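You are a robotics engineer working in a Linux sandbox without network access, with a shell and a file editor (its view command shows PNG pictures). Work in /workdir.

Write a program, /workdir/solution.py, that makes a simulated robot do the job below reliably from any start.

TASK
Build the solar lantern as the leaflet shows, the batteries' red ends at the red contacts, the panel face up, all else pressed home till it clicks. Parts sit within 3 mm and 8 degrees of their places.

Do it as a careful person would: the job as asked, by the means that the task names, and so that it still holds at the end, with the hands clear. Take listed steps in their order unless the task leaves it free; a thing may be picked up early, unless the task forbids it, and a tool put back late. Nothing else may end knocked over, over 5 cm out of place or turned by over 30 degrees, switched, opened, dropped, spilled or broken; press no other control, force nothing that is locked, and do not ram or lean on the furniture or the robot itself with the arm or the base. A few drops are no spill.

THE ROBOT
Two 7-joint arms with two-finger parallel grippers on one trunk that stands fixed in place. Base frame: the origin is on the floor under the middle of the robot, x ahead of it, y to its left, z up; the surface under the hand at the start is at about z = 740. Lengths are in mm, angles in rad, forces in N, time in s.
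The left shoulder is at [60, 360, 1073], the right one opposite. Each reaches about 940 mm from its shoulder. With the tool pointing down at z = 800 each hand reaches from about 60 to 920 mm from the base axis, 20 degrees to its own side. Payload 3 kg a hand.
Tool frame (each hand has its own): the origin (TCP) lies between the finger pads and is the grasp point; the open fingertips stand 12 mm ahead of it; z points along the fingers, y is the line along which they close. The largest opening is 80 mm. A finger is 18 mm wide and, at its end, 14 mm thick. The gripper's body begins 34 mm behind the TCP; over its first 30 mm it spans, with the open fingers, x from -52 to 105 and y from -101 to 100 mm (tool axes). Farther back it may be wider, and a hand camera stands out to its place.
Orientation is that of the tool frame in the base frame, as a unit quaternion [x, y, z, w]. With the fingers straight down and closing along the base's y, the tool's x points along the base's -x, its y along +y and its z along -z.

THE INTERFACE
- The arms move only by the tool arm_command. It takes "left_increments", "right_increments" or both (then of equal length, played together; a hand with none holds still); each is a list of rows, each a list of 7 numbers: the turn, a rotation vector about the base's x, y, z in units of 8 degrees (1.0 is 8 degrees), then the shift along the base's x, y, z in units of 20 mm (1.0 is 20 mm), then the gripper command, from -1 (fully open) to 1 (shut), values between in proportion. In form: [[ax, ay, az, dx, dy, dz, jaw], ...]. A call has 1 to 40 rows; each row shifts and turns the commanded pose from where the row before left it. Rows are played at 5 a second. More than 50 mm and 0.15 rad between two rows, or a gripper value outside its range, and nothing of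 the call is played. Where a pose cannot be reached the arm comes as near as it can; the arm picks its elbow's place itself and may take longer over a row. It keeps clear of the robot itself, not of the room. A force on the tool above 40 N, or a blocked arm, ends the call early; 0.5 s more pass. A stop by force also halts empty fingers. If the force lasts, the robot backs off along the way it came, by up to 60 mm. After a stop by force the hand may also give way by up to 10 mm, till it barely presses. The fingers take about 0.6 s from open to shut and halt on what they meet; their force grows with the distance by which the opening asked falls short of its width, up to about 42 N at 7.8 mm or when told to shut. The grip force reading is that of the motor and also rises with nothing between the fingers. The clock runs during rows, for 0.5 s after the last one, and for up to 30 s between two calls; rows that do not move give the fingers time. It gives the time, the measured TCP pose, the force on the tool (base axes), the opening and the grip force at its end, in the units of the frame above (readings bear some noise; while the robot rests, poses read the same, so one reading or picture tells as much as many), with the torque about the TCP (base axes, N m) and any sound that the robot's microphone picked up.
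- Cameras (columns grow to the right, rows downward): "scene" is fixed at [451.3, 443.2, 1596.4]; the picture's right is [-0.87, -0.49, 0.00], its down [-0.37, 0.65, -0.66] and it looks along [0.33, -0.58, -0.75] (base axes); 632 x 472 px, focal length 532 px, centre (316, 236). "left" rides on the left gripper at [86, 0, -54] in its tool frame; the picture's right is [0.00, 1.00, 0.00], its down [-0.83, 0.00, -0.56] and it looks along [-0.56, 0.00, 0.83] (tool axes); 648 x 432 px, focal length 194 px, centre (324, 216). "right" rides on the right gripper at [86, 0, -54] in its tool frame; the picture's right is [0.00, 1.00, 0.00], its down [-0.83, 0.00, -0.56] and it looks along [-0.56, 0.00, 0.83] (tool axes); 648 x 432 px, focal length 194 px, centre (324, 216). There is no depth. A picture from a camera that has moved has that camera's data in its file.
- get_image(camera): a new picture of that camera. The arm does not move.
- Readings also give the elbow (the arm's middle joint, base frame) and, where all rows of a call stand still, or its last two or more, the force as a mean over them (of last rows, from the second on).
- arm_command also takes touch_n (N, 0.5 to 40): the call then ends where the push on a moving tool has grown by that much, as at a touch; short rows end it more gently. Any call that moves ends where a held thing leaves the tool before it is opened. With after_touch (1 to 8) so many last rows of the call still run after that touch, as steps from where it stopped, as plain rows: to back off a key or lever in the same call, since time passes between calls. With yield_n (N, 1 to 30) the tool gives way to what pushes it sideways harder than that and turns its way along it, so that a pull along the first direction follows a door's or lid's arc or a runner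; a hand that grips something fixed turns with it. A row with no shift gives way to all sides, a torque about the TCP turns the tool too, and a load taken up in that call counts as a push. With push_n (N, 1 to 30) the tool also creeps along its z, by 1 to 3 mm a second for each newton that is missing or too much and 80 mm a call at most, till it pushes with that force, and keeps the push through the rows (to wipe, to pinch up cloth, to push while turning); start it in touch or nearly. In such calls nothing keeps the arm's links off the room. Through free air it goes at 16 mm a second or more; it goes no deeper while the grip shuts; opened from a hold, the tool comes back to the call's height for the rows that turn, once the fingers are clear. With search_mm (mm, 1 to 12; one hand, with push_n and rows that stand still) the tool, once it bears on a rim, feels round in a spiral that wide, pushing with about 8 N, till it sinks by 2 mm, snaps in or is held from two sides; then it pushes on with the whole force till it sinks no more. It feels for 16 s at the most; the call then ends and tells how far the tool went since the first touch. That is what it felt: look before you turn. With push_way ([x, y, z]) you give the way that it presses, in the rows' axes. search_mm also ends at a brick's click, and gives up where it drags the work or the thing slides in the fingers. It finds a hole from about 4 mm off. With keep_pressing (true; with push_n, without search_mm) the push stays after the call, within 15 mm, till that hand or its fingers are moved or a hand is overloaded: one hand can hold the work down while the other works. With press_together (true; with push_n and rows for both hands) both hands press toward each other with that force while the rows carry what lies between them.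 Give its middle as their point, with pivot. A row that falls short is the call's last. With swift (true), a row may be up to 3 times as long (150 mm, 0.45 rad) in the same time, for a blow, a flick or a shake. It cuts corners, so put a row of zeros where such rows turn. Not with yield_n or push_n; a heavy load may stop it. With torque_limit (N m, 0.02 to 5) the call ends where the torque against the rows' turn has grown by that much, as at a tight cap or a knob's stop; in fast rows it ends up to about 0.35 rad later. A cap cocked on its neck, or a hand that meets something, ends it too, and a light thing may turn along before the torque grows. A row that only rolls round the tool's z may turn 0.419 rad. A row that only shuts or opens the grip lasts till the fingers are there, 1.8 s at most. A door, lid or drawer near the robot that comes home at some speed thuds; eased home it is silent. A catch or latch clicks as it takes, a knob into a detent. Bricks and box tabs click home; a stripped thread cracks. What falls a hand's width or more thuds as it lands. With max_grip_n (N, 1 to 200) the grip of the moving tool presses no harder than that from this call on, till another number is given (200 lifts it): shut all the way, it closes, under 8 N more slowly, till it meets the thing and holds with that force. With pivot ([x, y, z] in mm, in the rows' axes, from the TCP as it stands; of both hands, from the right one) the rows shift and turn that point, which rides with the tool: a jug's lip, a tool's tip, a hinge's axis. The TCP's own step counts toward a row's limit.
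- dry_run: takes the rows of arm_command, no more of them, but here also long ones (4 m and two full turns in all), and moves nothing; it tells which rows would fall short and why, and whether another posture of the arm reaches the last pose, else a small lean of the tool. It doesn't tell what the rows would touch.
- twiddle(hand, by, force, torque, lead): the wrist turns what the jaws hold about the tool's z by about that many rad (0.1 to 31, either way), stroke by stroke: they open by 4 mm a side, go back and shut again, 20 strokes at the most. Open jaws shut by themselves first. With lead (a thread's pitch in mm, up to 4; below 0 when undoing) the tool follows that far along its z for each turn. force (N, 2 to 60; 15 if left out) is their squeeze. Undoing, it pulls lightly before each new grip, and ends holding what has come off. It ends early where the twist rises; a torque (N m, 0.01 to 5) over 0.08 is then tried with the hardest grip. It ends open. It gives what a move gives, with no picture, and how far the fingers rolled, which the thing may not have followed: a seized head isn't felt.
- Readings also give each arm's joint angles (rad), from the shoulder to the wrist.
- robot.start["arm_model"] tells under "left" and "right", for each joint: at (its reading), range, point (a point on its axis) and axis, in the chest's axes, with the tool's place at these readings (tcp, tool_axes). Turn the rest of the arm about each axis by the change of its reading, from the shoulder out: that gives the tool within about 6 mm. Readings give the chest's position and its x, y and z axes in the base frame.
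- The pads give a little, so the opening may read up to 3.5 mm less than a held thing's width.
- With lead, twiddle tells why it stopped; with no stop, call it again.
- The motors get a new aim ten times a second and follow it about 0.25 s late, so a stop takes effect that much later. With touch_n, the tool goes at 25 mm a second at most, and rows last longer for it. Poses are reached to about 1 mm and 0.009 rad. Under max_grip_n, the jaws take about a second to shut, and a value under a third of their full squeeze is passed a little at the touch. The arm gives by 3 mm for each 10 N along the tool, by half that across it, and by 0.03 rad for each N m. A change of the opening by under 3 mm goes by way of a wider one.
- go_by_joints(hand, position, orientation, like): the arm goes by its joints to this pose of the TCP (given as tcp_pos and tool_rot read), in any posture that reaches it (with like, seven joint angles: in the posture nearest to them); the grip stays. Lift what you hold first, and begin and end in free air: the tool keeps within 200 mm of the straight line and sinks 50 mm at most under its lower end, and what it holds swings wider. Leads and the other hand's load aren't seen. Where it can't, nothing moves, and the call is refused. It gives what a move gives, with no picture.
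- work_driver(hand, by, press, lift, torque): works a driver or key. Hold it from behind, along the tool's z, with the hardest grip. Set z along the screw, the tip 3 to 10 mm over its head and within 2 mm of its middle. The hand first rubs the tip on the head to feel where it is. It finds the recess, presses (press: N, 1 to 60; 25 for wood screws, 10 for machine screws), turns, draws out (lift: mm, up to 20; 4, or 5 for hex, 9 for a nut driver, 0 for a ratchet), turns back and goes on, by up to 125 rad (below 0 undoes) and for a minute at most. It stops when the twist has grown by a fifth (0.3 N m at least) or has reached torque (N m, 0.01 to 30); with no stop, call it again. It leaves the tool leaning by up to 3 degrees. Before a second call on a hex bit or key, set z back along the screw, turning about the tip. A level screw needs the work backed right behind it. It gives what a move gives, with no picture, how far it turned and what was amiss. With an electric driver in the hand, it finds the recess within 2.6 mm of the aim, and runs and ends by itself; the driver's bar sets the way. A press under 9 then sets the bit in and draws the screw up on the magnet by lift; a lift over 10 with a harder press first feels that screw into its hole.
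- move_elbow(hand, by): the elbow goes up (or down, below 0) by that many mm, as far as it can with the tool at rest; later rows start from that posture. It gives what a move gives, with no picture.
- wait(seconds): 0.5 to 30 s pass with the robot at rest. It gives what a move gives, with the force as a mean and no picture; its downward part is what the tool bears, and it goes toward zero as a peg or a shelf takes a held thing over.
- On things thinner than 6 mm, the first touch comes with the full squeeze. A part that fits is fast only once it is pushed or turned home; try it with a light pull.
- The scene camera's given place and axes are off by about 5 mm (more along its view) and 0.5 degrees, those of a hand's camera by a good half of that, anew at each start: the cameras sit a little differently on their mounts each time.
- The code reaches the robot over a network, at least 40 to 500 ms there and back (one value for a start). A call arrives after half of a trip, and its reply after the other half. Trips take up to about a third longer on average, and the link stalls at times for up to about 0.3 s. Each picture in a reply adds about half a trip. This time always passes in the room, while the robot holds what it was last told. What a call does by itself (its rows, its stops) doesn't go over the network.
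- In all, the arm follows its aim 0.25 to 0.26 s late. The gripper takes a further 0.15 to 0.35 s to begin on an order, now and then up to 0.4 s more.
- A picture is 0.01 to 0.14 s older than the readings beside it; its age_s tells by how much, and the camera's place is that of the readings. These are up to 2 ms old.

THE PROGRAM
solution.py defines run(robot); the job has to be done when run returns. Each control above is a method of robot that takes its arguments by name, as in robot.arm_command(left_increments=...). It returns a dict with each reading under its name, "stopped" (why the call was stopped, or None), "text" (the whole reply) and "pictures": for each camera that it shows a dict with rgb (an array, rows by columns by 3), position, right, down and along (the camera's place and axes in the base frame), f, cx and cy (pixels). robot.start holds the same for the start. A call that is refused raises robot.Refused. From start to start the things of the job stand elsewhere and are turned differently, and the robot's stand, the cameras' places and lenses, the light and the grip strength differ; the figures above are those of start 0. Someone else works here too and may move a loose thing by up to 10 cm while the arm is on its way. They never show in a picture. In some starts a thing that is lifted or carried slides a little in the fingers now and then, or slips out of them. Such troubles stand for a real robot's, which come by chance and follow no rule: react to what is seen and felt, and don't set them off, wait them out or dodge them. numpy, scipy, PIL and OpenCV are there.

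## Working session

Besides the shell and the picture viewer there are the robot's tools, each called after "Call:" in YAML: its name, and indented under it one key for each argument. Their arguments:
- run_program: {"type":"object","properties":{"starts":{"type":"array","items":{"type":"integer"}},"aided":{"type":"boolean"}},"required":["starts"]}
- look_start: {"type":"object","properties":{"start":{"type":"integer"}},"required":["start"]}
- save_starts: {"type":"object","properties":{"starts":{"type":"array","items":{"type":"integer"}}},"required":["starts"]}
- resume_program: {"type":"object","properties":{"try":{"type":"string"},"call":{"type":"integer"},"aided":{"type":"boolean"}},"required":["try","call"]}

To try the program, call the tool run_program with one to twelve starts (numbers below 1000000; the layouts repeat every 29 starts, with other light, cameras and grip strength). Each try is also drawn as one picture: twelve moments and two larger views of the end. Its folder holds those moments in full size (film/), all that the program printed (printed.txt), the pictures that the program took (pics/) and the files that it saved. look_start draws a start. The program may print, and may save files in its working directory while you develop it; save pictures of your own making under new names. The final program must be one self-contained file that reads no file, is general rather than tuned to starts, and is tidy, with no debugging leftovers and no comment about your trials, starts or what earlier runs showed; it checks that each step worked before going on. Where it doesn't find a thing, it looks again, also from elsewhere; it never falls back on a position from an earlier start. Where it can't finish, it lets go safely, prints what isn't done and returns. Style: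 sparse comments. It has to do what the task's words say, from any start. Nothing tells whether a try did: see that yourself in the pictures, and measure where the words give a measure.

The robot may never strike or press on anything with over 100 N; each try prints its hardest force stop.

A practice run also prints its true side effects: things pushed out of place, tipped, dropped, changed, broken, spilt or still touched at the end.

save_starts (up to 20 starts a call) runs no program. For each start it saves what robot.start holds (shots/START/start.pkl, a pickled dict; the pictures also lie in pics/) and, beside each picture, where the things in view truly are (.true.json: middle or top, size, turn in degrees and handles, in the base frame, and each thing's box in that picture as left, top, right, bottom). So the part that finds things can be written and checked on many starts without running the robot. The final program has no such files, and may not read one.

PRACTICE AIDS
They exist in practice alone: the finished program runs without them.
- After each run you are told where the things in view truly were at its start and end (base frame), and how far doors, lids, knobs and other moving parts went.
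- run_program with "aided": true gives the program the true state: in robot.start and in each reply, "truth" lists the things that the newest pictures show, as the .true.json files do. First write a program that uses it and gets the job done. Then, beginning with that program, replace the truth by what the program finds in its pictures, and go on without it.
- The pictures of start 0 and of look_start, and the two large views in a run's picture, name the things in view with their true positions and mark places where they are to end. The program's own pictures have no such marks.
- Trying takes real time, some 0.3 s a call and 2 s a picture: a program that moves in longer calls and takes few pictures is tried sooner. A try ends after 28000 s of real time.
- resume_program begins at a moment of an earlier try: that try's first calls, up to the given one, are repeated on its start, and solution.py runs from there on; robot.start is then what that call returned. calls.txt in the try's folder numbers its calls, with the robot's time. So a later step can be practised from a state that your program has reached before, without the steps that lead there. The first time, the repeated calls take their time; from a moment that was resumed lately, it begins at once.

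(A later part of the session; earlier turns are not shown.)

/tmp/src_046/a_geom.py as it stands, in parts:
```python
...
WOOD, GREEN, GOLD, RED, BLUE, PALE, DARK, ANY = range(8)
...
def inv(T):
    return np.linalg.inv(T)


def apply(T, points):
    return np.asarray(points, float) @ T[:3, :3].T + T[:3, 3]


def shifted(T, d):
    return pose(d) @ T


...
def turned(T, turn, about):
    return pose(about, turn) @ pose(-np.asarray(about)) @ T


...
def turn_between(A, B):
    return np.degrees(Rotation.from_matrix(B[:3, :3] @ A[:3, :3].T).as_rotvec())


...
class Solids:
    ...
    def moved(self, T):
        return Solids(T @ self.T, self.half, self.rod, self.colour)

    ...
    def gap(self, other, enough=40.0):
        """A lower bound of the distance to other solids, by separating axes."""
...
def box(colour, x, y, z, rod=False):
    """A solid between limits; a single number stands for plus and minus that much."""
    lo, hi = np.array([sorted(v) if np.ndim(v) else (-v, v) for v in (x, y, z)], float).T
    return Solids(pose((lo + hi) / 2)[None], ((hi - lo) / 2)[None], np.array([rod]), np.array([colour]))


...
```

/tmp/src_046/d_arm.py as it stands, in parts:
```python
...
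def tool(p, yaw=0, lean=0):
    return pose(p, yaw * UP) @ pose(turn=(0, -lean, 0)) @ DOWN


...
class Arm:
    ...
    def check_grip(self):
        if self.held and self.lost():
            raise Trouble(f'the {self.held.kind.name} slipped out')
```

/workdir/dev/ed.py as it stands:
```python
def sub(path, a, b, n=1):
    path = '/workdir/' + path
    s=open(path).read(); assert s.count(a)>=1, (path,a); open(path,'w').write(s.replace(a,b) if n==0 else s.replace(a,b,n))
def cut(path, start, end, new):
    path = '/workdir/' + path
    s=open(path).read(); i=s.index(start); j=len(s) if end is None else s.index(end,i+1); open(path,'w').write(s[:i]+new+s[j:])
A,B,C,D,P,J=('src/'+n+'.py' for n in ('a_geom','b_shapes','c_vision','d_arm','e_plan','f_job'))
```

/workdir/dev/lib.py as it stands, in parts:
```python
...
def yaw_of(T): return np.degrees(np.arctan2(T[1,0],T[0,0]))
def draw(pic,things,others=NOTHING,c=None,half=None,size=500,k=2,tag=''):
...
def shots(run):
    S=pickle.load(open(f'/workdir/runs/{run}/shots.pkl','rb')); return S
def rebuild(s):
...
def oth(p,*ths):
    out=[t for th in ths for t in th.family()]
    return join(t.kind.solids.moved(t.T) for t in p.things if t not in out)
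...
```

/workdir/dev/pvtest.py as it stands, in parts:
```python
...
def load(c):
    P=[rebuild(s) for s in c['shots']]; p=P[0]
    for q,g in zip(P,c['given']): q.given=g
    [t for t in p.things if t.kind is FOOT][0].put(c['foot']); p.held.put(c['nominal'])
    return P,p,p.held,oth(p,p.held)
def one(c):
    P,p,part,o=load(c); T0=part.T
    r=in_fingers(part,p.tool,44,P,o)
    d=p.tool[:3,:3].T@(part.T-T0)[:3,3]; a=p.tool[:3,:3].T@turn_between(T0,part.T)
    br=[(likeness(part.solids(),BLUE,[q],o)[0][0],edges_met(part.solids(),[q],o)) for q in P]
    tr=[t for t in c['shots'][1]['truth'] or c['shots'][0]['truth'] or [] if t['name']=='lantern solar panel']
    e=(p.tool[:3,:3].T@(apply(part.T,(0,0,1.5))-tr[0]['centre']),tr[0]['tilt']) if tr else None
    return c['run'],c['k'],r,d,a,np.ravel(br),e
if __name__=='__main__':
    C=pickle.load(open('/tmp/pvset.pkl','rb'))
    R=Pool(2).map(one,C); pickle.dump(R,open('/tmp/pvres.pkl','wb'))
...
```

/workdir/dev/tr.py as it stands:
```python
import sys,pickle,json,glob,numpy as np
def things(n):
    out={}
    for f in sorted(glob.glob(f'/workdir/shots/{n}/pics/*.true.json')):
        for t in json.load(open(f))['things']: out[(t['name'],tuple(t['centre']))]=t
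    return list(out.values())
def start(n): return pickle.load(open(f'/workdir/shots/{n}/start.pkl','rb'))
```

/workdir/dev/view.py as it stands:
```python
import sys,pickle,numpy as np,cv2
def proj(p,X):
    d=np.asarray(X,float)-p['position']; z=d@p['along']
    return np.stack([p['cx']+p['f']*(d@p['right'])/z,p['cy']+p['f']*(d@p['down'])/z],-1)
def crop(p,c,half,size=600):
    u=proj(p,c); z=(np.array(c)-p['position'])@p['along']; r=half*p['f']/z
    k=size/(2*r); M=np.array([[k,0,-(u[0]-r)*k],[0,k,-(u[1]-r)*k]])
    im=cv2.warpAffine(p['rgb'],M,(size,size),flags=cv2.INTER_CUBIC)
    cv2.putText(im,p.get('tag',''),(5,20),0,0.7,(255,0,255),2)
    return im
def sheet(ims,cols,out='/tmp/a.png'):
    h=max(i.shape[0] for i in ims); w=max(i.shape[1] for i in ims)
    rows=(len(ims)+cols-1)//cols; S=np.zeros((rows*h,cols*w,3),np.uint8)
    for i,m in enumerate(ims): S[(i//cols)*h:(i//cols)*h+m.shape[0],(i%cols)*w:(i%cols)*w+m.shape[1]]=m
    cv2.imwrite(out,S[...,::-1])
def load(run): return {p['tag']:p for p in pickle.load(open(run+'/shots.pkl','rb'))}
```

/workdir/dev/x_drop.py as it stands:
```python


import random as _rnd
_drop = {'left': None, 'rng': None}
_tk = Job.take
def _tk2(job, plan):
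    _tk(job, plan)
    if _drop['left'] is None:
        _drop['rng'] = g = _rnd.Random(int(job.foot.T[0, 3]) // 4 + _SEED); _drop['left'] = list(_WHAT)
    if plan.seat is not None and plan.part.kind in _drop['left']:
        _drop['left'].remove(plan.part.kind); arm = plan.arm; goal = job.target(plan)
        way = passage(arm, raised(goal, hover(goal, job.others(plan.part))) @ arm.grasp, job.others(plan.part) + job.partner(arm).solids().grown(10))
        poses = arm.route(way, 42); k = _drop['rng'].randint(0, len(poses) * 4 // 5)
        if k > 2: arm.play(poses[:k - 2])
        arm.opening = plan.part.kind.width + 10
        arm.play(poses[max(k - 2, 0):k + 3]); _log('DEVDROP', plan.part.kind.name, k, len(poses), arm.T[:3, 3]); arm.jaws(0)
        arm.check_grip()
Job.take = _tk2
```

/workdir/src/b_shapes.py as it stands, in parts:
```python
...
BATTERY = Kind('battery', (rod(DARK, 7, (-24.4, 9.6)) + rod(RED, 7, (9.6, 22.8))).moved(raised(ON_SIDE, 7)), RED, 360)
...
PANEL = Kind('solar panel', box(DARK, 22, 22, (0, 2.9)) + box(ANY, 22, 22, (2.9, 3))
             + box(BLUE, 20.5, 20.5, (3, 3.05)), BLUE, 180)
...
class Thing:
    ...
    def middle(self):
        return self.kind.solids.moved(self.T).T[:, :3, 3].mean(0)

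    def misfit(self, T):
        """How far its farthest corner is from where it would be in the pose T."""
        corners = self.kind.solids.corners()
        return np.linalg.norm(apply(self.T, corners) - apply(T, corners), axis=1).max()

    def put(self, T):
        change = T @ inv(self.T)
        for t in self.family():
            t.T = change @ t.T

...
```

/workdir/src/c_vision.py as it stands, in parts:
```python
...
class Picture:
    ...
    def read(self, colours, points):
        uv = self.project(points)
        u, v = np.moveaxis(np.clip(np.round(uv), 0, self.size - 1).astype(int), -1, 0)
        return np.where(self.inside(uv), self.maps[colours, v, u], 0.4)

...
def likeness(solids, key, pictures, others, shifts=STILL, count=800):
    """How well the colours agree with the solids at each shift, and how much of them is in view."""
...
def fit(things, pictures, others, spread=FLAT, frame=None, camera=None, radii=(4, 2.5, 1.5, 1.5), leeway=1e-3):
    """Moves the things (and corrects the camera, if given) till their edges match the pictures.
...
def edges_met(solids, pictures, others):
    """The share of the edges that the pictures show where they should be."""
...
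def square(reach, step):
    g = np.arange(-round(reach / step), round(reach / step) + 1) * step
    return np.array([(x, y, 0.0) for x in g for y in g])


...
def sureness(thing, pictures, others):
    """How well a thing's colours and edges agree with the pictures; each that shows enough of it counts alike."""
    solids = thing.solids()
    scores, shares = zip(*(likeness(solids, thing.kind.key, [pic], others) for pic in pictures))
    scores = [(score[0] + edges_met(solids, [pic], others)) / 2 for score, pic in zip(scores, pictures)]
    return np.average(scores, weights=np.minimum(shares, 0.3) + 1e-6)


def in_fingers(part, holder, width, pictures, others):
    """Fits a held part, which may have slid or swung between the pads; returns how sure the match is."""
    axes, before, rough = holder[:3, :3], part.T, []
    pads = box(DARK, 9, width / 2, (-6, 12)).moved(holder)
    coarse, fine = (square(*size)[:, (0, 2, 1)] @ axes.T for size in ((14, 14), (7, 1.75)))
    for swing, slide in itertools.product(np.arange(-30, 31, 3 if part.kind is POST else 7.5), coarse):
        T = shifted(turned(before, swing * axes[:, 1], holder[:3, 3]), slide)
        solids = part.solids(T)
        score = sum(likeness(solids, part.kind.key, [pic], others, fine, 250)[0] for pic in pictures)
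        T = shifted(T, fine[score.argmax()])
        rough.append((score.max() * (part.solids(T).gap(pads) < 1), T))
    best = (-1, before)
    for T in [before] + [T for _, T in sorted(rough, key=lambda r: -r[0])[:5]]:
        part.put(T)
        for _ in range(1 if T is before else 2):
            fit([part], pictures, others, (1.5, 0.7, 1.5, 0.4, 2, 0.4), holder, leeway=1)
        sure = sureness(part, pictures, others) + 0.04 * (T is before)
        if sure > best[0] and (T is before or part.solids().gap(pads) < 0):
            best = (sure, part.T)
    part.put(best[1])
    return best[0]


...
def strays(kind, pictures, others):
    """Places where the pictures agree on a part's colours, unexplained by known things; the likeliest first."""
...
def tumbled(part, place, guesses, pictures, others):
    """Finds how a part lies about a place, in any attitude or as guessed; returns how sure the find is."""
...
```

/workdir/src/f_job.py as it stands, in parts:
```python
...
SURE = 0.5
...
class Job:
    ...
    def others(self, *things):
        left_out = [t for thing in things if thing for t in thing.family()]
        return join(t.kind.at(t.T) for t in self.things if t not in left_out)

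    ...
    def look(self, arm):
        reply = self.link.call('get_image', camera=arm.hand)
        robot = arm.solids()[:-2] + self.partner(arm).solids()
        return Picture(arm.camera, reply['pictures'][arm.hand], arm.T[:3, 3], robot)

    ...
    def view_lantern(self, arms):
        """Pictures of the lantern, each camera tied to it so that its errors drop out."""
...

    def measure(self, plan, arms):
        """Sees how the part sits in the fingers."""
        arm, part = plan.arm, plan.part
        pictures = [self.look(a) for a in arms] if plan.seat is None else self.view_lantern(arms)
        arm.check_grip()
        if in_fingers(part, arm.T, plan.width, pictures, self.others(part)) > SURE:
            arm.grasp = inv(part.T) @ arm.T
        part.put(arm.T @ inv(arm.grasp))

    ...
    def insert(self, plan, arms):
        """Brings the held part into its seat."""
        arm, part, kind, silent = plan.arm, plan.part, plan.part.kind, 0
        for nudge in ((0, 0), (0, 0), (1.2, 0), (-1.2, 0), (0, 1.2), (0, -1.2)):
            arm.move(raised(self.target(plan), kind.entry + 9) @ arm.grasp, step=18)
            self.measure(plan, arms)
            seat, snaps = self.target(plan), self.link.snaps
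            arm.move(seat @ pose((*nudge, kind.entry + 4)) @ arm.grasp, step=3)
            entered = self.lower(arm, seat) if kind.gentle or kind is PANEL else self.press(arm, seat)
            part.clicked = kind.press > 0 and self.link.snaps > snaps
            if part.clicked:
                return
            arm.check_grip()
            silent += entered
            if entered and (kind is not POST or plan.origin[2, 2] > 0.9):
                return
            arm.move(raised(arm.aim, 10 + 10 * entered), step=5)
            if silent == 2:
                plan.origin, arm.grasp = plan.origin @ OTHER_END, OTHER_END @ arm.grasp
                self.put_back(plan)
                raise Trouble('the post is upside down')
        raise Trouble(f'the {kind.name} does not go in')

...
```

```bash
cd /workdir && export OMP_NUM_THREADS=1 && cat > /tmp/pv3.py <<'EOF'
exec(open('/workdir/dev/pvtest.py').read().split("if __name__")[0])
def cands(part, holder, width, pictures, others, use):
    axes, before, rough = holder[:3, :3], part.T, []
    pads = box(DARK, 9, width / 2, (-6, 12)).moved(holder)
    coarse, fine = (square(*size)[:, (0, 2, 1)] @ axes.T for size in ((14, 14), (7, 1.75)))
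    for swing, slide in itertools.product(np.arange(-30, 31, 7.5), coarse):
        T = shifted(turned(before, swing * axes[:, 1], holder[:3, 3]), slide)
        solids = part.solids(T)
        score = sum(likeness(solids, part.kind.key, [pic], others, fine, 250)[0] for pic in pictures)
        T = shifted(T, fine[score.argmax()])
        rough.append((score.max() * (part.solids(T).gap(pads) < 1), T))
    out=[]
    near=[shifted(before,d*axes[:,0]) for d in (-5,-2.5,2.5,5)]
    for j,T in enumerate([before] + [T for _, T in sorted(rough, key=lambda r: -r[0])[:5]]+near):
        part.put(T)
        for _ in range(1 if T is before else 2):
            fit([part], pictures, others, (1.5, 0.7, 1.5, 0.4, 2, 0.4), holder, leeway=1)
        br=[(likeness(part.solids(),BLUE,[q],others)[0][0],edges_met(part.solids(),[q],others)) for q in pictures]
        out.append(dict(j=j,T=part.T,s=sureness(part,pictures,others),br=np.ravel(br),gap=part.solids().gap(pads),mis=part.misfit(before)))
    return out
def one(a):
    c,pert=a
    P,p,part,o=load(c); T0=part.T
    part.put(shifted(turned(T0,pert[2]*p.tool[:3,1],part.middle()),p.tool[:3,:3]@(pert[0],0,pert[1])))
    out=cands(part,p.tool,44,P,o,0)
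    tr=[t for t in c['shots'][1]['truth'] or c['shots'][0]['truth'] or [] if t['name']=='lantern solar panel']
    for d in out:
        d['d']=p.tool[:3,:3].T@(d['T']-T0)[:3,3]; d['a']=(p.tool[:3,:3].T@turn_between(T0,d['T']))[1]
        d['e']=p.tool[:3,:3].T@(apply(d['T'],(0,0,1.5))-tr[0]['centre']) if tr else None
    return c['run'],c['k'],pert,out
if __name__=='__main__':
    C=pickle.load(open('/tmp/pvset.pkl','rb')); rng=np.random.default_rng(0)
    A=[(c,(0,0,0)) for c in C]+[(c,(rng.uniform(-6,6),rng.uniform(-1.5,1.5),rng.uniform(-15,15))) for c in C]
    pickle.dump(Pool(2).map(one,A),open('/tmp/pv3.pkl','wb'))
EOF
time python3 /tmp/pv3.py
cat > /tmp/pv4.py <<'EOF'
import pickle,numpy as np
np.set_printoptions(suppress=True,precision=2,linewidth=200)
R=pickle.load(open('/tmp/pv3.pkl','rb'))
def ev(name,f,jmax=99):
    s=name
    for part in (R[:120],R[120:]):
        B=[max([d for d in r[3] if d['j']<=jmax and (d['j']==0 or d['gap']<0)],key=f) for r in part]
        gross=sum(abs(d['a'])>8 or abs(d['d'][0])>6 or abs(d['d'][2])>4 for d in B)
        E=np.array([d['e'] for d in B if d['e'] is not None])
        s+=f"  | gross {gross} a {np.std([d['a'] for d in B]):.1f} x>2.5: {sum(abs(d['d'][0]-.4)>2.5 for d in B)} err {E.mean(0)} {E.std(0)}"
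    print(s)
ev('now      ',lambda d:d['s']+.04*(d['j']==0),5)
for jm in (5,99):
  for k in (0.005,0.01,0.015):
    ev(f'{jm} pen {k}',lambda d:d['s']-k*d['mis'],jm)
    ev(f'{jm} own {k}',lambda d:d['br'][:2].mean()-k*d['mis'],jm)
    ev(f'{jm} mix {k}',lambda d:(d['br'][:2].mean()+d['s'])/2-k*d['mis'],jm)
    ev(f'{jm} mi2 {k}',lambda d:d['br']@(.4,.25,.1,.25)-k*d['mis'],jm)
EOF
python3 /tmp/pv4.py
```

```text
now        | gross 6 a 4.9 x>2.5: 12 err [-0.55 -0.16 -0.44] [1.57 0.36 1.87]  | gross 11 a 6.5 x>2.5: 20 err [-0.97 -0.06 -0.22] [1.9  0.45 1.34]
5 pen 0.005  | gross 6 a 3.3 x>2.5: 13 err [-0.62 -0.12 -0.43] [1.59 0.39 1.41]  | gross 12 a 6.0 x>2.5: 21 err [-0.83 -0.06 -0.23] [1.7  0.45 1.33]
5 own 0.005  | gross 6 a 4.0 x>2.5: 20 err [-1.05 -0.09 -0.33] [1.57 0.4  1.55]  | gross 14 a 7.1 x>2.5: 27 err [-1.67 -0.1  -0.1 ] [2.47 0.46 2.63]
5 mix 0.005  | gross 2 a 2.4 x>2.5: 14 err [-0.96 -0.11 -0.44] [1.53 0.39 1.26]  | gross 9 a 5.3 x>2.5: 23 err [-1.08 -0.06 -0.29] [1.89 0.42 1.31]
5 mi2 0.005  | gross 3 a 2.2 x>2.5: 12 err [-0.65 -0.13 -0.48] [1.55 0.39 1.44]  | gross 8 a 5.2 x>2.5: 22 err [-0.94 -0.06 -0.21] [1.87 0.45 1.35]
5 pen 0.01  | gross 4 a 2.3 x>2.5: 12 err [-0.63 -0.12 -0.54] [1.57 0.4  1.31]  | gross 8 a 5.1 x>2.5: 21 err [-0.89 -0.03 -0.27] [1.8  0.47 1.17]
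5 own 0.01  | gross 1 a 2.3 x>2.5: 15 err [-0.92 -0.09 -0.49] [1.45 0.4  1.29]  | gross 12 a 5.8 x>2.5: 25 err [-1.14 -0.02 -0.32] [1.9  0.45 1.48]
5 mix 0.01  | gross 0 a 1.7 x>2.5: 12 err [-0.94 -0.11 -0.55] [1.43 0.39 1.14]  | gross 9 a 5.2 x>2.5: 23 err [-0.96 -0.02 -0.27] [1.87 0.43 1.16]
5 mi2 0.01  | gross 1 a 1.6 x>2.5: 10 err [-0.57 -0.13 -0.71] [1.35 0.4  0.9 ]  | gross 7 a 5.1 x>2.5: 21 err [-0.89 -0.03 -0.27] [1.8  0.47 1.17]
5 pen 0.015  | gross 2 a 1.9 x>2.5: 9 err [-0.61 -0.12 -0.52] [1.38 0.38 0.74]  | gross 10 a 5.3 x>2.5: 19 err [-1.08 -0.04 -0.12] [1.86 0.48 1.53]
5 own 0.015  | gross 0 a 2.0 x>2.5: 13 err [-0.93 -0.09 -0.6 ] [1.43 0.4  1.16]  | gross 14 a 6.2 x>2.5: 25 err [-1.21 -0.03 -0.2 ] [1.92 0.46 1.65]
5 mix 0.015  | gross 0 a 1.6 x>2.5: 10 err [-0.84 -0.12 -0.58] [1.2  0.39 0.82]  | gross 11 a 5.5 x>2.5: 20 err [-0.95 -0.04 -0.23] [1.71 0.46 1.33]
5 mi2 0.015  | gross 0 a 1.5 x>2.5: 9 err [-0.7  -0.13 -0.58] [1.43 0.4  0.84]  | gross 9 a 5.3 x>2.5: 20 err [-0.76 -0.02 -0.41] [1.63 0.48 1.17]
99 pen 0.005  | gross 0 a 1.6 x>2.5: 15 err [-0.63 -0.12 -0.6 ] [1.44 0.37 0.81]  | gross 8 a 5.8 x>2.5: 19 err [-0.59 -0.05 -0.57] [1.46 0.41 1.01]
99 own 0.005  | gross 2 a 3.5 x>2.5: 28 err [-1.48 -0.04 -0.47] [1.72 0.37 1.13]  | gross 9 a 6.4 x>2.5: 28 err [-1.35 -0.04 -0.64] [1.84 0.41 1.93]
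99 mix 0.005  | gross 0 a 1.8 x>2.5: 19 err [-1.15 -0.1  -0.56] [1.47 0.36 0.92]  | gross 7 a 5.1 x>2.5: 22 err [-0.74 -0.03 -0.57] [1.64 0.41 1.31]
99 mi2 0.005  | gross 1 a 1.8 x>2.5: 19 err [-0.83 -0.1  -0.68] [1.49 0.36 0.91]  | gross 5 a 5.0 x>2.5: 19 err [-0.49 -0.05 -0.77] [1.22 0.4  1.01]
99 pen 0.01  | gross 0 a 1.5 x>2.5: 14 err [-0.63 -0.12 -0.6 ] [1.44 0.37 0.81]  | gross 5 a 4.9 x>2.5: 18 err [-0.57 -0.05 -0.56] [1.48 0.41 1.01]
99 own 0.01  | gross 0 a 2.0 x>2.5: 21 err [-1.56 -0.04 -0.42] [1.79 0.38 1.08]  | gross 9 a 5.4 x>2.5: 28 err [-1.24 -0.   -0.35] [1.93 0.43 1.54]
99 mix 0.01  | gross 0 a 1.7 x>2.5: 19 err [-1.1  -0.11 -0.52] [1.4  0.36 0.88]  | gross 6 a 5.1 x>2.5: 21 err [-1.01 -0.   -0.28] [1.81 0.43 1.52]
99 mi2 0.01  | gross 1 a 1.8 x>2.5: 18 err [-0.83 -0.1  -0.68] [1.49 0.36 0.91]  | gross 4 a 4.9 x>2.5: 18 err [-0.49 -0.05 -0.76] [1.23 0.4  1.01]
99 pen 0.015  | gross 0 a 1.4 x>2.5: 10 err [-0.56 -0.12 -0.61] [1.32 0.37 0.76]  | gross 6 a 5.0 x>2.5: 16 err [-0.66 -0.07 -0.53] [1.47 0.4  1.36]
99 own 0.015  | gross 0 a 2.0 x>2.5: 20 err [-1.54 -0.04 -0.4 ] [1.81 0.39 1.06]  | gross 11 a 5.7 x>2.5: 27 err [-1.16 -0.02 -0.25] [1.76 0.44 1.62]
99 mix 0.015  | gross 0 a 1.8 x>2.5: 16 err [-1.2  -0.1  -0.51] [1.45 0.36 0.83]  | gross 9 a 5.4 x>2.5: 23 err [-1.09 -0.04 -0.28] [1.91 0.44 1.51]
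99 mi2 0.015  | gross 0 a 1.7 x>2.5: 16 err [-0.91 -0.11 -0.56] [1.53 0.36 0.87]  | gross 7 a 5.1 x>2.5: 18 err [-0.64 -0.07 -0.56] [1.59 0.42 1.34]
real	1m31.890s
user	2m59.879s
sys	0m0.364s
```

```bash
cd /workdir && export OMP_NUM_THREADS=1 && cat > /tmp/e.py <<'EOF'
exec(open('/workdir/dev/ed.py').read())
sub(C,'''    best = (-1, before)
    for T in [before] + [T for _, T in sorted(rough, key=lambda r: -r[0])[:5]]:
        part.put(T)
        for _ in range(1 if T is before else 2):
            fit([part], pictures, others, (1.5, 0.7, 1.5, 0.4, 2, 0.4), holder, leeway=1)
        sure = sureness(part, pictures, others) + 0.04 * (T is before)
        if sure > best[0] and (T is before or part.solids().gap(pads) < 0):
            best = (sure, part.T)
    part.put(best[1])
    return best[0]
''','''    # The panel's many parallel lines are easily taken for each other, so a far match needs more proof.
    toll, slides = (0.015, (-5, -2.5, 2.5, 5)) if part.kind is PANEL else (0, ())
    guesses = [T for _, T in sorted(rough, key=lambda r: -r[0])[:5]] + [shifted(before, d * axes[:, 0]) for d in slides]
    found = []
    for T in [before] + guesses:
        part.put(T)
        for _ in range(1 if T is before else 2):
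            fit([part], pictures, others, (1.5, 0.7, 1.5, 0.4, 2, 0.4), holder, leeway=1)
        if T is before or part.solids().gap(pads) < 0:
            sure = sureness(part, pictures, others) + 0.04 * (T is before and not toll)
            found.append((sure - toll * part.misfit(before), sure, part.T))
    _, sure, T = max(found, key=lambda f: f[0])
    part.put(T)
    return sure
''')
EOF
python3 /tmp/e.py && python3 dev/pvtest.py; awk 'length>120' src/*.py; ls dev; grep -n "" dev/x_drop.py
```

```text
sure [0.48 0.55 0.64 0.7 ] parts [0.75 0.6  0.4  0.79]
d [ 0.28 -0.15 -1.  ] [1.44 0.43 0.84] a [0.35 1.45 0.28]
err 36 [-0.56 -0.12 -0.61] [1.32 0.37 0.76]
034_start38 0 0.68 [ 1.23  1.   -2.41] [ 0.47  2.16 -0.34] [0.84 0.73 0.3  0.86] None
034_start39 1 0.62 [ 3.02 -0.11 -2.05] [-0.14 -1.42 -0.15] [0.47 0.61 0.49 0.9 ] None
035_start24 0 0.58 [-4.44 -0.33  0.08] [-0.14  1.91  0.22] [0.81 0.74 0.   0.75] (array([-4.04,  0.07,  1.08]), 0)
035_start24 1 0.69 [-0.56  0.23 -2.67] [-0.46  2.87 -0.05] [0.93 0.6  0.28 0.95] (array([-0.55,  0.42, -1.66]), 1)
035_start3 0 0.66 [ 4.52 -0.27 -0.5 ] [-1.1  -1.04  0.1 ] [0.65 0.5  0.53 0.98] (array([ 3.47, -0.52, -0.68]), 1)
035_start8 0 0.66 [ 4.02 -0.46 -2.4 ] [ 0.27 -3.09 -0.27] [0.71 0.66 0.52 0.76] (array([ 0.68, -0.03,  0.32]), 9)
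036_start45 0 0.64 [ 2.01 -0.92 -1.45] [-0.41  0.32  0.15] [0.69 0.69 0.33 0.84] None
038_start54 1 0.69 [-0.84 -1.01 -2.31] [ 0.15 -0.5  -0.12] [0.76 0.67 0.4  0.93] None
038_start56 1 0.48 [ 1.04 -0.06 -1.33] [ 0.3  -2.28  0.01] [0.68 0.46 0.08 0.71] None
039_start21 0 0.64 [ 2.65 -0.31 -0.41] [ 0.05 -0.66  0.26] [0.84 0.73 0.48 0.52] (array([-1.03, -0.57, -0.58]), 1)
039_start21 1 0.67 [ 5.34 -0.17 -1.11] [-0.25 -0.71  0.07] [0.71 0.43 0.67 0.85] (array([ 0.54, -0.16, -0.98]), 2)
039_start23 0 0.55 [-2.34  0.23  1.21] [-0.32 -0.57 -0.4 ] [0.79 0.65 0.   0.75] (array([-2.71,  0.5 ,  0.47]), 0)
039_start23 1 0.49 [-0.26 -0.08 -0.34] [ 0.17 -0.94 -0.14] [0.62 0.64 0.14 0.56] (array([-0.16,  0.33, -1.25]), 0)
040_start14 1 0.66 [ 1.1   0.31 -0.79] [ 0.33  6.05 -0.2 ] [0.76 0.71 0.34 0.82] (array([-0.97,  0.42, -0.71]), 0)
041_start65 1 0.7 [ 1.23 -0.38  3.06] [0.15 2.6  0.31] [0.57 0.6  0.79 0.82] None
041_start69 0 0.76 [ 0.61 -0.26 -1.85] [ 0.63  3.58 -0.21] [0.89 0.69 0.6  0.85] None
041_start70 0 0.64 [-4.67 -0.1   0.72] [-0.17  4.03  0.26] [0.75 0.74 0.18 0.9 ] None
042_start27 0 0.65 [-2.71  1.06 -0.61] [ 0.01 -0.78 -0.42] [0.86 0.78 0.13 0.84] (array([-1.55, -0.06, -0.19]), 0)
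046_start10 1 0.61 [ 2.42 -0.37 -1.75] [ 1.43 -1.36 -1.03] [0.57 0.55 0.33 1.  ] (array([ 0.3 ,  0.18, -0.97]), 2)
046_start16 0 0.6 [-2.84 -0.22 -0.09] [-0.26 -0.99  0.03] [0.8  0.73 0.   0.85] (array([-1.85, -0.02, -0.34]), 0)
046_start16 1 0.62 [-2.46 -0.88  0.16] [ 0.39 -0.42 -0.08] [0.73 0.65 0.33 0.76] (array([-0.31, -0.93, -0.19]), 2)
046_start2 1 0.67 [ 0.19 -0.15 -2.32] [ 0.02  5.36 -0.23] [0.75 0.65 0.38 0.89] (array([-0.69, -0.08, -1.77]), 0)
base0.py
base1.py
debug.py
ed.py
ex1.py
ex2.py
ex3.py
ex4.py
leaf.pkl
leaf.py
lib.py
mc.py
meas.py
pl.sh
pvset.py
pvtest.py
sm.py
tr.py
view.py
x_a.py
x_align.py
x_base.py
x_drop.py
x_flip.py
x_pop.py
x_pull.py
1:
2:
3:import random as _rnd
4:_drop = {'left': None, 'rng': None}
5:_tk = Job.take
6:def _tk2(job, plan):
7:    _tk(job, plan)
8:    if _drop['left'] is None:
9:        _drop['rng'] = g = _rnd.Random(int(job.foot.T[0, 3]) // 4 + _SEED); _drop['left'] = list(_WHAT)
10:    if plan.seat is not None and plan.part.kind in _drop['left']:
11:        _drop['left'].remove(plan.part.kind); arm = plan.arm; goal = job.target(plan)
12:        way = passage(arm, raised(goal, hover(goal, job.others(plan.part))) @ arm.grasp, job.others(plan.part) + job.partner(arm).solids().grown(10))
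13:        poses = arm.route(way, 42); k = _drop['rng'].randint(0, len(poses) * 4 // 5)
14:        if k > 2: arm.play(poses[:k - 2])
15:        arm.opening = plan.part.kind.width + 10
16:        arm.play(poses[max(k - 2, 0):k + 3]); _log('DEVDROP', plan.part.kind.name, k, len(poses), arm.T[:3, 3]); arm.jaws(0)
17:        arm.check_grip()
18:Job.take = _tk2
```

```bash
cd /workdir && export OMP_NUM_THREADS=1 && cat > /tmp/pv5.py <<'EOF'
exec(open('/workdir/dev/pvtest.py').read().split("if __name__")[0])
def two(a):
    c0,c1=a
    P,p,part,o=load(c0); T0=part.T
    r=in_fingers(part,p.tool,44,P,o); g=inv(p.tool)@(part.T if r>SURE else T0)
    out=[]
    for chain in (0,1):
        P,p,part,o=load(c1); T0=part.T
        if chain: part.put(p.tool@g)
        T1=part.T
        if in_fingers(part,p.tool,44,P,o)<=SURE: part.put(T1)
        out.append(np.r_[p.tool[:3,:3].T@(part.T-T0)[:3,3],(p.tool[:3,:3].T@turn_between(T0,part.T))[1]])
    return c0['run'],out
if __name__=='__main__':
    C=pickle.load(open('/tmp/pvset.pkl','rb'))
    A=[(a,b) for a,b in zip(C,C[1:]) if a['run']==b['run'] and a['k']==0 and b['k']==1]
    R=Pool(2).map(two,A); O=np.array([r[1] for r in R]); print(len(R),O.mean(0),O.std(0),sep='\n')
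    for r in R:
        if np.abs(r[1][0]-r[1][1])[:3].max()>1.2: print(r)
EOF
python3 /tmp/pv5.py
```

```text
60
[[ 0.41 -0.11 -0.96 -0.15]
 [ 0.26 -0.11 -0.98 -0.06]]
[[1.25 0.41 0.82 1.46]
 [1.64 0.43 0.95 1.41]]
('035_start8', [array([ 1.18, -0.22, -1.4 , -0.8 ]), array([ 3.75, -0.32, -2.06, -3.94])])
('039_start23', [array([ 0., -0., -0.,  0.]), array([-4.31,  0.02,  1.66,  0.9 ])])
('041_start69', [array([-0.29,  0.13, -0.66, -0.39]), array([ 0.18,  0.08, -2.05,  3.47])])
('041_start70', [array([ 1.  ,  0.05, -1.16, -0.66]), array([-4.97, -0.11,  0.88,  4.13])])
('046_start16', [array([ 0.27, -0.08, -1.01, -2.98]), array([ 0.29,  0.04, -2.43,  1.46])])
('046_start2', [array([ 0.19, -0.15, -2.32,  5.36]), array([-0.6 , -0.3 ,  0.04, -0.72])])
```

```bash
cd /workdir && export OMP_NUM_THREADS=1 && cat > /tmp/e.py <<'EOF'
exec(open('/workdir/dev/ed.py').read())
sub(J,'''    def measure(self, plan, arms):
        """Sees how the part sits in the fingers."""
        arm, part = plan.arm, plan.part
        pictures = [self.look(a) for a in arms] if plan.seat is None else self.view_lantern(arms)
        arm.check_grip()
        if in_fingers(part, arm.T, plan.width, pictures, self.others(part)) > SURE:
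''','''    def measure(self, plan, arms, least=0):
        """Sees how the part sits in the fingers; a slide under least is not heeded."""
        arm, part, before = plan.arm, plan.part, plan.part.T
        pictures = [self.look(a) for a in arms] if plan.seat is None else self.view_lantern(arms)
        arm.check_grip()
        if in_fingers(part, arm.T, plan.width, pictures, self.others(part)) > SURE and part.misfit(before) > least:
''')
sub(J,'''        self.measure(plan, arms)
        if plan.seat is None:
''','''        self.measure(plan, arms, least=7 if part.kind is PANEL else 0)  # up here the panel is seen edge on
        if plan.seat is None:
''')
EOF
python3 /tmp/e.py; grep -n "measure" dev/debug.py; sed -n 1,200p dev/debug.py; cat dev/pl.sh; grep -v "^ *$" runs/046_start*/printed.txt | grep -i "not done"
```

```text
67:_wrap(Job, 'measure', lambda r, job, plan, *a, **k: (arm := plan.arm, _log(f"  pic {len(_shots) - 1} foot {_dbg.get('sure', 0):.2f}", _err(job.foot)[5:]), _log(f"     held {_dbg['held']:.2f} w {arm.width} slid {(inv(arm.grasp) @ _dbg['grasp'])[:3, 3]} {turn_between(np.eye(4), inv(arm.grasp) @ _dbg['grasp'])}", _err(arm.held))), tag=False)


# ======== practice-only wrapper
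import pickle, time, traceback
np.set_printoptions(suppress=True, precision=1, linewidth=220)
_NAMES = {'lantern foot': FOOT, 'lantern solar panel': PANEL, 'red-ended battery': BATTERY, 'lamp unit': LAMP, 'opal shade': SHADE, 'corner post': POST, 'lantern roof': ROOF, 'panel frame': FRAME, 'post holder': HOLDER, 'parts rest': REST}
_MID = {FOOT: 16.5, PANEL: 1.5, BATTERY: 7, LAMP: 34, SHADE: 36, POST: 59, ROOF: 13.5, FRAME: 8.5, HOLDER: 12.5, REST: 7.5}
_shots, _dbg = [], {'tag': '', 'truth': None, 'job': None, 't0': time.time()}
def _yaw(T): return np.degrees(np.arctan2(T[1, 0], T[0, 0]))
def _log(*a): print(f"[{_dbg['job'].link.state['time']:.0f}|{time.time() - _dbg['t0']:.0f}]", *a, flush=True)
def _err(th):
    c = apply(th.T, (0, 0, _MID.get(th.kind, 0))); s = f"{th.kind.name} at {c} yaw {_yaw(th.T):.1f} tilt {np.degrees(np.arccos(min(1, th.T[2, 2]))):.1f}"
    tt = [t for t in _dbg['truth'] or [] if _NAMES.get(t['name']) is th.kind]
    if tt:
        t = min(tt, key=lambda t: np.linalg.norm(c - t['centre'])); per = th.kind.period or 1e-6
        s += f" ERR {c - t['centre']} yaw {(_yaw(th.T) - t['yaw'] + per / 2) % per - per / 2:.1f} truetilt {t['tilt']}"
    return s
def _wrap(cls, name, after=None, tag=True):
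    f = getattr(cls, name) if cls else globals()[name]
    def g(*a, **k):
        old = _dbg['tag']
        if tag: _dbg['tag'] = name
        try: r = f(*a, **k)
        except Trouble as e:
            if not getattr(e, 'said', 0): _log('TROUBLE in', name, e); e.said = 1
            raise
        finally: _dbg['tag'] = old
        if after: after(r, *a, **k)
        return r
    setattr(cls, name, g) if cls else globals().__setitem__(name, g)
class _Spy:
    def __init__(s, r): s._r = r; s.n = 0
    def __getattr__(s, k):
        v = getattr(s._r, k)
        if k in ('start', 'Refused'): return v
        def g(**kw):
            rep = v(**kw); s.n += 1
            if k == 'get_image':
                _dbg['truth'] = rep.get('truth'); _dbg['shot'] = dict(rep['pictures'][kw['camera']])
            if k == 'dry_run' and 'fall short' in rep['text']: _log('dry', rep['text'][:200])
            if k == 'arm_command':
                h = [x for x in HANDS if x + '_increments' in kw][0]; o = {a: b for a, b in kw.items() if 'incr' not in a and a != 'push_way'}
                if o or rep.get('heard') or rep['stopped']:
                    _log(f"   #{s.n} {h[0]} {o} at {rep[h + '_tcp_pos']} F {rep[h + '_wrist_force']} w {rep[h + '_grip_width']} {rep.get('heard') or ''} {(rep['stopped'] or '').replace('the force on the tool changed by as much as was asked', 'touch')[:70 if 'as much as' not in (rep['stopped'] or '') else 38]}")
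            return rep
        return g
def _looked(pic, job, arm):
    s = _dbg['shot']; s.update(tag=f"{len(_shots)}_{_dbg['tag']}", cam=arm.hand, truth=_dbg['truth'], fix=arm.camera.fix.copy(), offset=arm.camera.offset.copy(), tint=arm.camera.tint,
        state={k: v for k, v in job.link.state.items() if k not in ('pictures', 'text', 'truth', 'arm_model')}, call=job.link.robot.n,
        things=[(t.kind.name, t.T.copy(), job.things.index(t.carrier) if t.carrier else None, any(a.held is t for a in job.arms)) for t in job.things])
    s['rgb'] = cv2.imencode('.png', s['rgb'])[1]; _shots.append(s)
_wrap(Job, 'look', _looked, tag=False)
def _surveyed(r, job):
    for a in job.arms: _log('fix', a.hand, a.camera.fix[:3, 3], turn_between(np.eye(4), a.camera.fix) * 10, a.camera.offset)
    for t in job.things:
        if not t.carrier: _log('  ', _err(t))
_wrap(Job, 'survey', _surveyed)
_wrap(Job, 'choose', lambda r, job, *a: _log('NOPLAN') if r is None else _log(f"PLAN {r.part.kind.name} {r.arm.hand} last={r.seat is not None} cost {r.cost:.1f} lean {tilt(r.part.T @ r.grasp):.0f} then {tilt(r.goal @ r.grasp):.0f} tilted {tilt(r.goal @ DOWN):.0f} to {r.goal[:3, 3]} call {job.link.robot.n}"))
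_wrap(Job, 'locate', lambda r, job, th, *a: th.carrier or _log(f"  pic {len(_shots) - 1} sure {_dbg.get('sure', 0):.2f}", _err(th)), tag=False)
_wrap(None, 'settle', lambda r, *a, **k: _dbg.__setitem__('sure', r), tag=False)
_wrap(None, 'hunt', lambda r, th, *a, **k: _dbg['tag'] not in ('survey', 'calibrate') and _log(f'  hunt {r:.2f}', _err(th)), tag=False)
_wrap(None, 'tumbled', lambda r, th, place, *a, **k: _log(f'  tumbled {r:.2f} pic {len(_shots) - 1} from {place}', _err(th)), tag=False)
_wrap(Job, 'retrieve', lambda r, job, th, *a: _log('  RETRIEVED', _err(th)))
_wrap(Job, 'rake', lambda r, job, th: _log('  RAKED', r))
_wrap(Arm, 'unfold', lambda r, arm, T: _log('  UNFOLD', arm.hand, arm.state[arm.hand + '_joint angles']), tag=False)
_wrap(None, 'in_fingers', lambda r, *a, **k: _dbg.__setitem__('held', r), tag=False)
_wrap(Job, 'measure', lambda r, job, plan, *a, **k: (arm := plan.arm, _log(f"  pic {len(_shots) - 1} foot {_dbg.get('sure', 0):.2f}", _err(job.foot)[5:]), _log(f"     held {_dbg['held']:.2f} w {arm.width} slid {(inv(arm.grasp) @ _dbg['grasp'])[:3, 3]} {turn_between(np.eye(4), inv(arm.grasp) @ _dbg['grasp'])}", _err(arm.held))), tag=False)
_wrap(Job, 'take', lambda r, job, plan: _dbg.__setitem__('grasp', plan.arm.grasp), tag=False)
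_wrap(Job, 'watch', lambda r, job, plan: _log('  watch', [(h.T[:3, 3], round(heading(h.T)), round(tilt(h.T))) for h in r[1:]], 'worker', round(heading(plan.arm.T))), tag=False)
_wrap(None, 'sureness', lambda r, *a, **k: _dbg.__setitem__('ness', r), tag=False)
_wrap(Job, 'confirm', lambda r, job, plan, arms: _log(f"  CONFIRM {r} clicked False sure {_dbg['ness']:.2f} misfit {plan.part.misfit(job.target(plan)):.1f}", _err(plan.part)), tag=False)
_wrap(Job, 'fill', lambda r, job: _log(f'FILLED {job.foot.load[-1].kind.name} snaps {job.link.snaps} pops {job.link.pops}'), tag=False)
_th = Job.thumb
def _th2(job, part, force): _log('THUMB', part.kind.name, force); _th(job, part, force)
Job.thumb = _th2
for _n in _EXTRA: _wrap(Job, _n)
_run, _init = run, Job.__init__
def _init2(job, robot): _dbg['job'] = job; _init(job, robot)
Job.__init__ = _init2
def run(robot):
    try: _run(_Spy(robot))
    except Exception: traceback.print_exc(file=__import__('sys').stdout)
    finally:
        pickle.dump(_shots, open('shots.pkl', 'wb')); _log('END pictures', len(_shots), 'calls', _dbg['job'].link.robot.n); print(' ' * 3000 + '.')
_mv, _fl, _aims = Arm.move, Arm.feel, []
def _mv2(arm, *goals, **k):
    _mv(arm, *goals, **k)
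    _aims.append(('move', _dbg['tag'], arm.hand, arm.held and arm.held.kind.name, goals[-1], arm.T, arm.aim, arm.doubt, k.get('step', 42)))
def _fl2(arm, length, force, step, way=-UP):
    a = arm.aim; r = _fl(arm, length, force, step, way)
    _aims.append(('touch' if r else 'feel', _dbg['tag'], arm.hand, arm.held and arm.held.kind.name, shifted(a, length * way), arm.T, arm.aim, arm.doubt, step)); return r
Arm.move, Arm.feel = _mv2, _fl2
_run3 = run
def run(robot):
    try: _run3(robot)
    finally: pickle.dump(_aims, open('aims.pkl', 'wb'))
#!/bin/bash
# pl.sh run : the log without tracebacks
grep -v -E '^  (File|  )|^ *\.?$|^Traceback' /workdir/runs/$1/printed.txt | sed -e 's/ truetilt 0$//' -e 's/ tilt 0.0 / /' -e "s/, 'yield_n': 2//" -e 's/stopped in row [0-9]* ([a-z]* hand): //' -e 's/  */ /g' | cut -c1-${2:-170}
runs/046_start13/printed.txt:Not done: battery, lamp unit, shade, post, post, post, post, roof, solar panel, panel frame (no way to bring the battery to its place)
runs/046_start4/printed.txt:Not done: battery, lamp unit, shade, post, post, post, post, roof, solar panel, panel frame (no way to bring the battery to its place)
```

```bash
cd /workdir && export OMP_NUM_THREADS=1 && cat > /tmp/fd.py <<'EOF'
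exec(open('/workdir/dev/lib.py').read())
S=shots('042_start13')
for i in range(126,146):
    if i<len(S): print(i,S[i]['tag'],S[i]['cam'],[(t['centre'],t['tilt']) for t in S[i]['truth'] or [] if 'solar' in t['name']])
for a in (132,136):
    P=[rebuild(s) for s in S[a:a+4]]; p=P[0]; part=near(p,PANEL); o=oth(p,part)
    for place in strays(PANEL,P,o):
        r=tumbled(part,place,[],P,o); print(a,place,round(r,2),part.middle(),part.T[:3,2])
EOF
python3 /tmp/fd.py; dev/pl.sh 046_start13 170 | tail -40; dev/pl.sh 046_start4 170 | tail -32
```

```text
126 126_approach right [([626.0, 83.0, 756.0], 0)]
127 127_approach right [([626.0, 83.0, 756.0], 0)]
128 128_retrieve right [([626.0, -16.0, 741.0], 180)]
129 129_retrieve right [([626.0, -16.0, 741.0], 180)]
130 130_retrieve right [([626.0, -16.0, 741.0], 180)]
131 131_retrieve right [([626.0, -16.0, 741.0], 180)]
132 132_retrieve left [([626.0, -16.0, 741.0], 180)]
133 133_retrieve left [([626.0, -16.0, 741.0], 180)]
134 134_retrieve left [([626.0, -16.0, 741.0], 180)]
135 135_retrieve left [([626.0, -16.0, 741.0], 180)]
136 136_retrieve right [([626.0, -16.0, 741.0], 180)]
137 137_retrieve right [([626.0, -16.0, 741.0], 180)]
138 138_retrieve right [([626.0, -16.0, 741.0], 180)]
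139 139_retrieve right [([626.0, -16.0, 741.0], 180)]
140 140_retrieve right [([626.0, -16.0, 741.0], 180)]
141 141_retrieve left [([626.0, -16.0, 741.0], 180)]
142 142_retrieve right [([626.0, -16.0, 741.0], 180)]
143 143_retrieve left [([626.0, -16.0, 741.0], 180)]
144 144_retrieve right [([626.0, -16.0, 741.0], 180)]
145 145_retrieve left [([626.0, -16.0, 741.0], 180)]
132 [626.94 -15.26 750.46] 0.83 [625.81 -15.81 740.53] [ 0.  0. -1.]
132 [619.09 -58.24 779.87] 0.32 [621.01 -41.71 751.08] [-0.11 -0.61 -0.79]
132 [ 792.22 -166.92  759.34] 0.16 [ 794.54 -173.09  751.8 ] [-0.07 -0.91  0.42]
136 [628.81 -20.51 752.49] 0.44 [618.77 -46.92 758.53] [-0.29 -0.72 -0.63]
136 [649.35 -89.29 767.82] 0.1 [ 653.76 -107.75  778.53] [ 0.75 -0.19 -0.64]
136 [ 795.07 -170.2   756.73] 0.23 [ 795.76 -181.43  731.79] [-0.08 -0.89  0.45]
[134|146] hunt 0.92 battery at [931.7 161.9 747. ] yaw -64.4 ERR [-0.3 -0.1 -0. ] yaw -0.4 truetilt 160
[134|146] RETRIEVED battery at [931.7 161.9 747. ] yaw -64.4 ERR [-0.3 -0.1 -0. ] yaw -0.4 truetilt 160
[149|154] UNFOLD left [-0.073, -0.456, -0.091, 2.704, -0.049, 0.89, -0.127]
[149|154] PLAN battery right last=True cost 5.0 lean 5 then 5 tilted 0 to [718.7 -85.9 760. ] call 69
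[158|160] pic 20 sure 0.93 parts rest at [615. 124.6 747.5] yaw -93.9 ERR [-1. 0.6 0.5] yaw -0.9
[160|163] pic 21 sure 0.93 parts rest at [614.5 124.4 747.5] yaw -94.0 ERR [-1.5 0.4 0.5] yaw -1.0
[162|165] #75 r {'touch_n': 4} at [618.9, 183.9, 764.3] F [-1.1, 0.1, 0.8] w 29.7 
[178|178] pic 22 sure 0.90 foot at [703.3 -81.7 756.5] yaw -104.6 ERR [0.3 0.3 0.5] yaw -0.6
[184|184] watch [(array([518.6, -91.7, 863.7]), 0, 40)] worker 76
[184|186] pic 24 foot 0.87 at [703.3 -81.8 756.5] yaw -104.6 ERR [0.3 0.2 0.5] yaw -0.6
[184|186] held 0.90 w 12.8 slid [ 0.2 0.1 -0.4] [-0. 0.1 0.1] battery at [719.3 -86.5 816.8] yaw -104.5 tilt 0.1 ERR [0.3 0.5 0.8] yaw -0.5 truetilt 1
[187|191] pic 26 foot 0.86 at [703.1 -81.7 756.5] yaw -104.6 ERR [0.1 0.3 0.5] yaw -0.6
[187|191] held 0.95 w 12.8 slid [ 0.4 0.1 -0.2] [-0. 0.2 0.1] battery at [718. -86.3 789.6] yaw -104.5 ERR [-0. -0.3 0.6] yaw -0.5 truetilt 1
[190|196] #92 r {'touch_n': 3} at [717.9, -83.9, 783.4] F [-0.3, -1.2, -0.6] w 12.8 touch;
[193|198] #93 r {'push_n': 12} at [718.3, -84.0, 775.7] F [-1.9, -1.7, 11.2] w 12.8 snap 
[196|200] #94 r {'push_n': 1} at [718.2, -84.1, 775.8] F [2.6, 0.6, 1.0] w 12.8 
[209|211] FILLED battery snaps 1 pops 0
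[209|211] NOPLAN
[209|211] RAKED False
[259|264] TROUBLE in approach no way to bring the battery to its place
no way to bring the battery to its place; trying again
[266|271] NOPLAN
[266|271] RAKED False
[315|324] TROUBLE in approach no way to bring the battery to its place
no way to bring the battery to its place; trying again
[322|330] NOPLAN
[322|331] RAKED False
[370|383] TROUBLE in approach no way to bring the battery to its place
no way to bring the battery to its place; trying again
[377|390] NOPLAN
[377|390] RAKED False
[426|441] TROUBLE in approach no way to bring the battery to its place
no way to bring the battery to its place; trying again
[433|448] NOPLAN
[433|448] RAKED False
[481|500] TROUBLE in approach no way to bring the battery to its place
no way to bring the battery to its place; trying again
[481|500] TROUBLE in fill no way to bring the battery to its place
Not done: battery, lamp unit, shade, post, post, post, post, roof, solar panel, panel frame (no way to bring the battery to its place)
[486|504] END pictures 57 calls 231
[180|176] watch [(array([519.6, -51.9, 864. ]), 0, 40)] worker 87
[180|179] pic 24 foot 0.85 at [752.8 -46.9 756.5] yaw -93.0 ERR [-0.2 0.1 0.5] yaw 0.0
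[180|179] held 0.95 w 12.6 slid [ 0.6 -0.3 -0.7] [ 0. 0.3 -0. ] battery at [768.5 -47.7 816. ] yaw -92.9 tilt 0.1 ERR [ 0.5 -0.7 -0. ] yaw 0.1 truetilt 1
[183|184] pic 26 foot 0.84 at [752.8 -46.9 756.5] yaw -93.0 ERR [-0.2 0.1 0.5] yaw -0.0
[183|184] held 0.98 w 12.6 slid [ 1. -0. -0.1] [ 0. 0.2 -0. ] battery at [768.5 -47.6 789.5] yaw -92.9 tilt 0.1 ERR [ 0.5 -0.6 0.5] yaw 0.1 truetilt 1
[186|189] #92 r {'touch_n': 3} at [767.7, -47.0, 778.5] F [0.5, -0.2, -0.8] w 12.6 touch;
[190|192] #93 r {'push_n': 12} at [767.9, -46.9, 773.2] F [0.7, 0.3, 10.1] w 12.6 snap 
[192|194] #94 r {'push_n': 1} at [767.4, -47.1, 773.1] F [-0.7, -0.2, 2.6] w 12.6 
[204|201] FILLED battery snaps 1 pops 0
[204|201] NOPLAN
[204|202] RAKED False
[255|255] TROUBLE in approach no way to bring the battery to its place
no way to bring the battery to its place; trying again
[263|262] NOPLAN
[263|262] RAKED False
[311|315] TROUBLE in approach no way to bring the battery to its place
no way to bring the battery to its place; trying again
[318|321] NOPLAN
[318|322] RAKED False
[366|373] TROUBLE in approach no way to bring the battery to its place
no way to bring the battery to its place; trying again
[374|379] NOPLAN
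[374|380] RAKED False
[422|432] TROUBLE in approach no way to bring the battery to its place
no way to bring the battery to its place; trying again
[431|439] NOPLAN
[431|440] RAKED False
[483|495] TROUBLE in approach no way to bring the battery to its place
no way to bring the battery to its place; trying again
[483|495] TROUBLE in fill no way to bring the battery to its place
Not done: battery, lamp unit, shade, post, post, post, post, roof, solar panel, panel frame (no way to bring the battery to its place)
[488|499] END pictures 57 calls 231
```

```bash
cd /workdir && export OMP_NUM_THREADS=1 && cat > /tmp/fd.py <<'EOF'
exec(open('/workdir/dev/lib.py').read())
S=shots('042_start13')
ims=[]
for i in range(128,140):
    p=rebuild(S[i]); ims.append(draw(p,[],c=(626,-16,741),half=90,size=330,tag=str(i)))
for run in ('046_start13','046_start4'):
    S=shots(run); p=rebuild(S[-1]); print(run)
    for t in p.things: print('  ',t.kind.name,t.middle(),round(yaw_of(t.T)),t.carrier and t.carrier.kind.name)
    b=[t for t in p.things if t.kind is BATTERY and not t.carrier][0]
    for i in (16,18): ims.append(draw(rebuild(S[i]),[],c=b.middle(),half=170,size=330,tag=run))
sheet(ims,4,'/tmp/v.png')
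EOF
python3 /tmp/fd.py
```

```text
046_start13
   leaflet [1030.97 -100.64  873.07] -89 None
   foot [703.08 -81.7  759.29] -105 None
   parts rest [616.29 149.83 747.75] -94 None
   battery [933.59 157.91 747.  ] -64 None
   battery [716.48 -89.75 767.  ] -105 foot
   solar panel [611.33  79.51 757.47] -94 parts rest
   shade [792.19 211.77 791.  ] 18 None
   lamp unit [844.62  42.02 771.  ] -3 None
   roof [ 649.23 -231.21  756.71] 5 None
   panel frame [ 599.51 -336.47  751.5 ] -2 None
   post holder [ 787.99 -260.77  752.5 ] 84 None
   post [ 781.81 -320.45  803.12] 84 post holder
   post [ 785.93 -280.66  803.13] 84 post holder
   post [ 790.05 -240.87  803.13] 84 post holder
   post [ 794.17 -201.09  803.13] 84 post holder
046_start4
   leaflet [1060.97 -136.64  873.07] -89 None
   foot [752.79 -46.92 759.3 ] -93 None
   parts rest [625.84  35.02 747.75] -89 None
   battery [767.53 -52.11 767.  ] -93 foot
   battery [886.29 139.78 747.  ] -55 None
   solar panel [626.95 -35.47 757.47] -89 parts rest
   shade [903.01 178.6  791.  ] 33 None
   lamp unit [894.61  59.97 771.  ] 31 None
   roof [ 697.61 -249.34  756.71] 3 None
   panel frame [ 748.13 -418.9   751.5 ] 60 None
   post holder [ 832.51 -320.95  752.5 ] 92 None
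   post [ 834.21 -380.93  803.12] 92 post holder
   post [ 833.07 -340.95  803.12] 92 post holder
   post [ 831.94 -300.96  803.13] 92 post holder
   post [ 830.81 -260.98  803.13] 92 post holder
```

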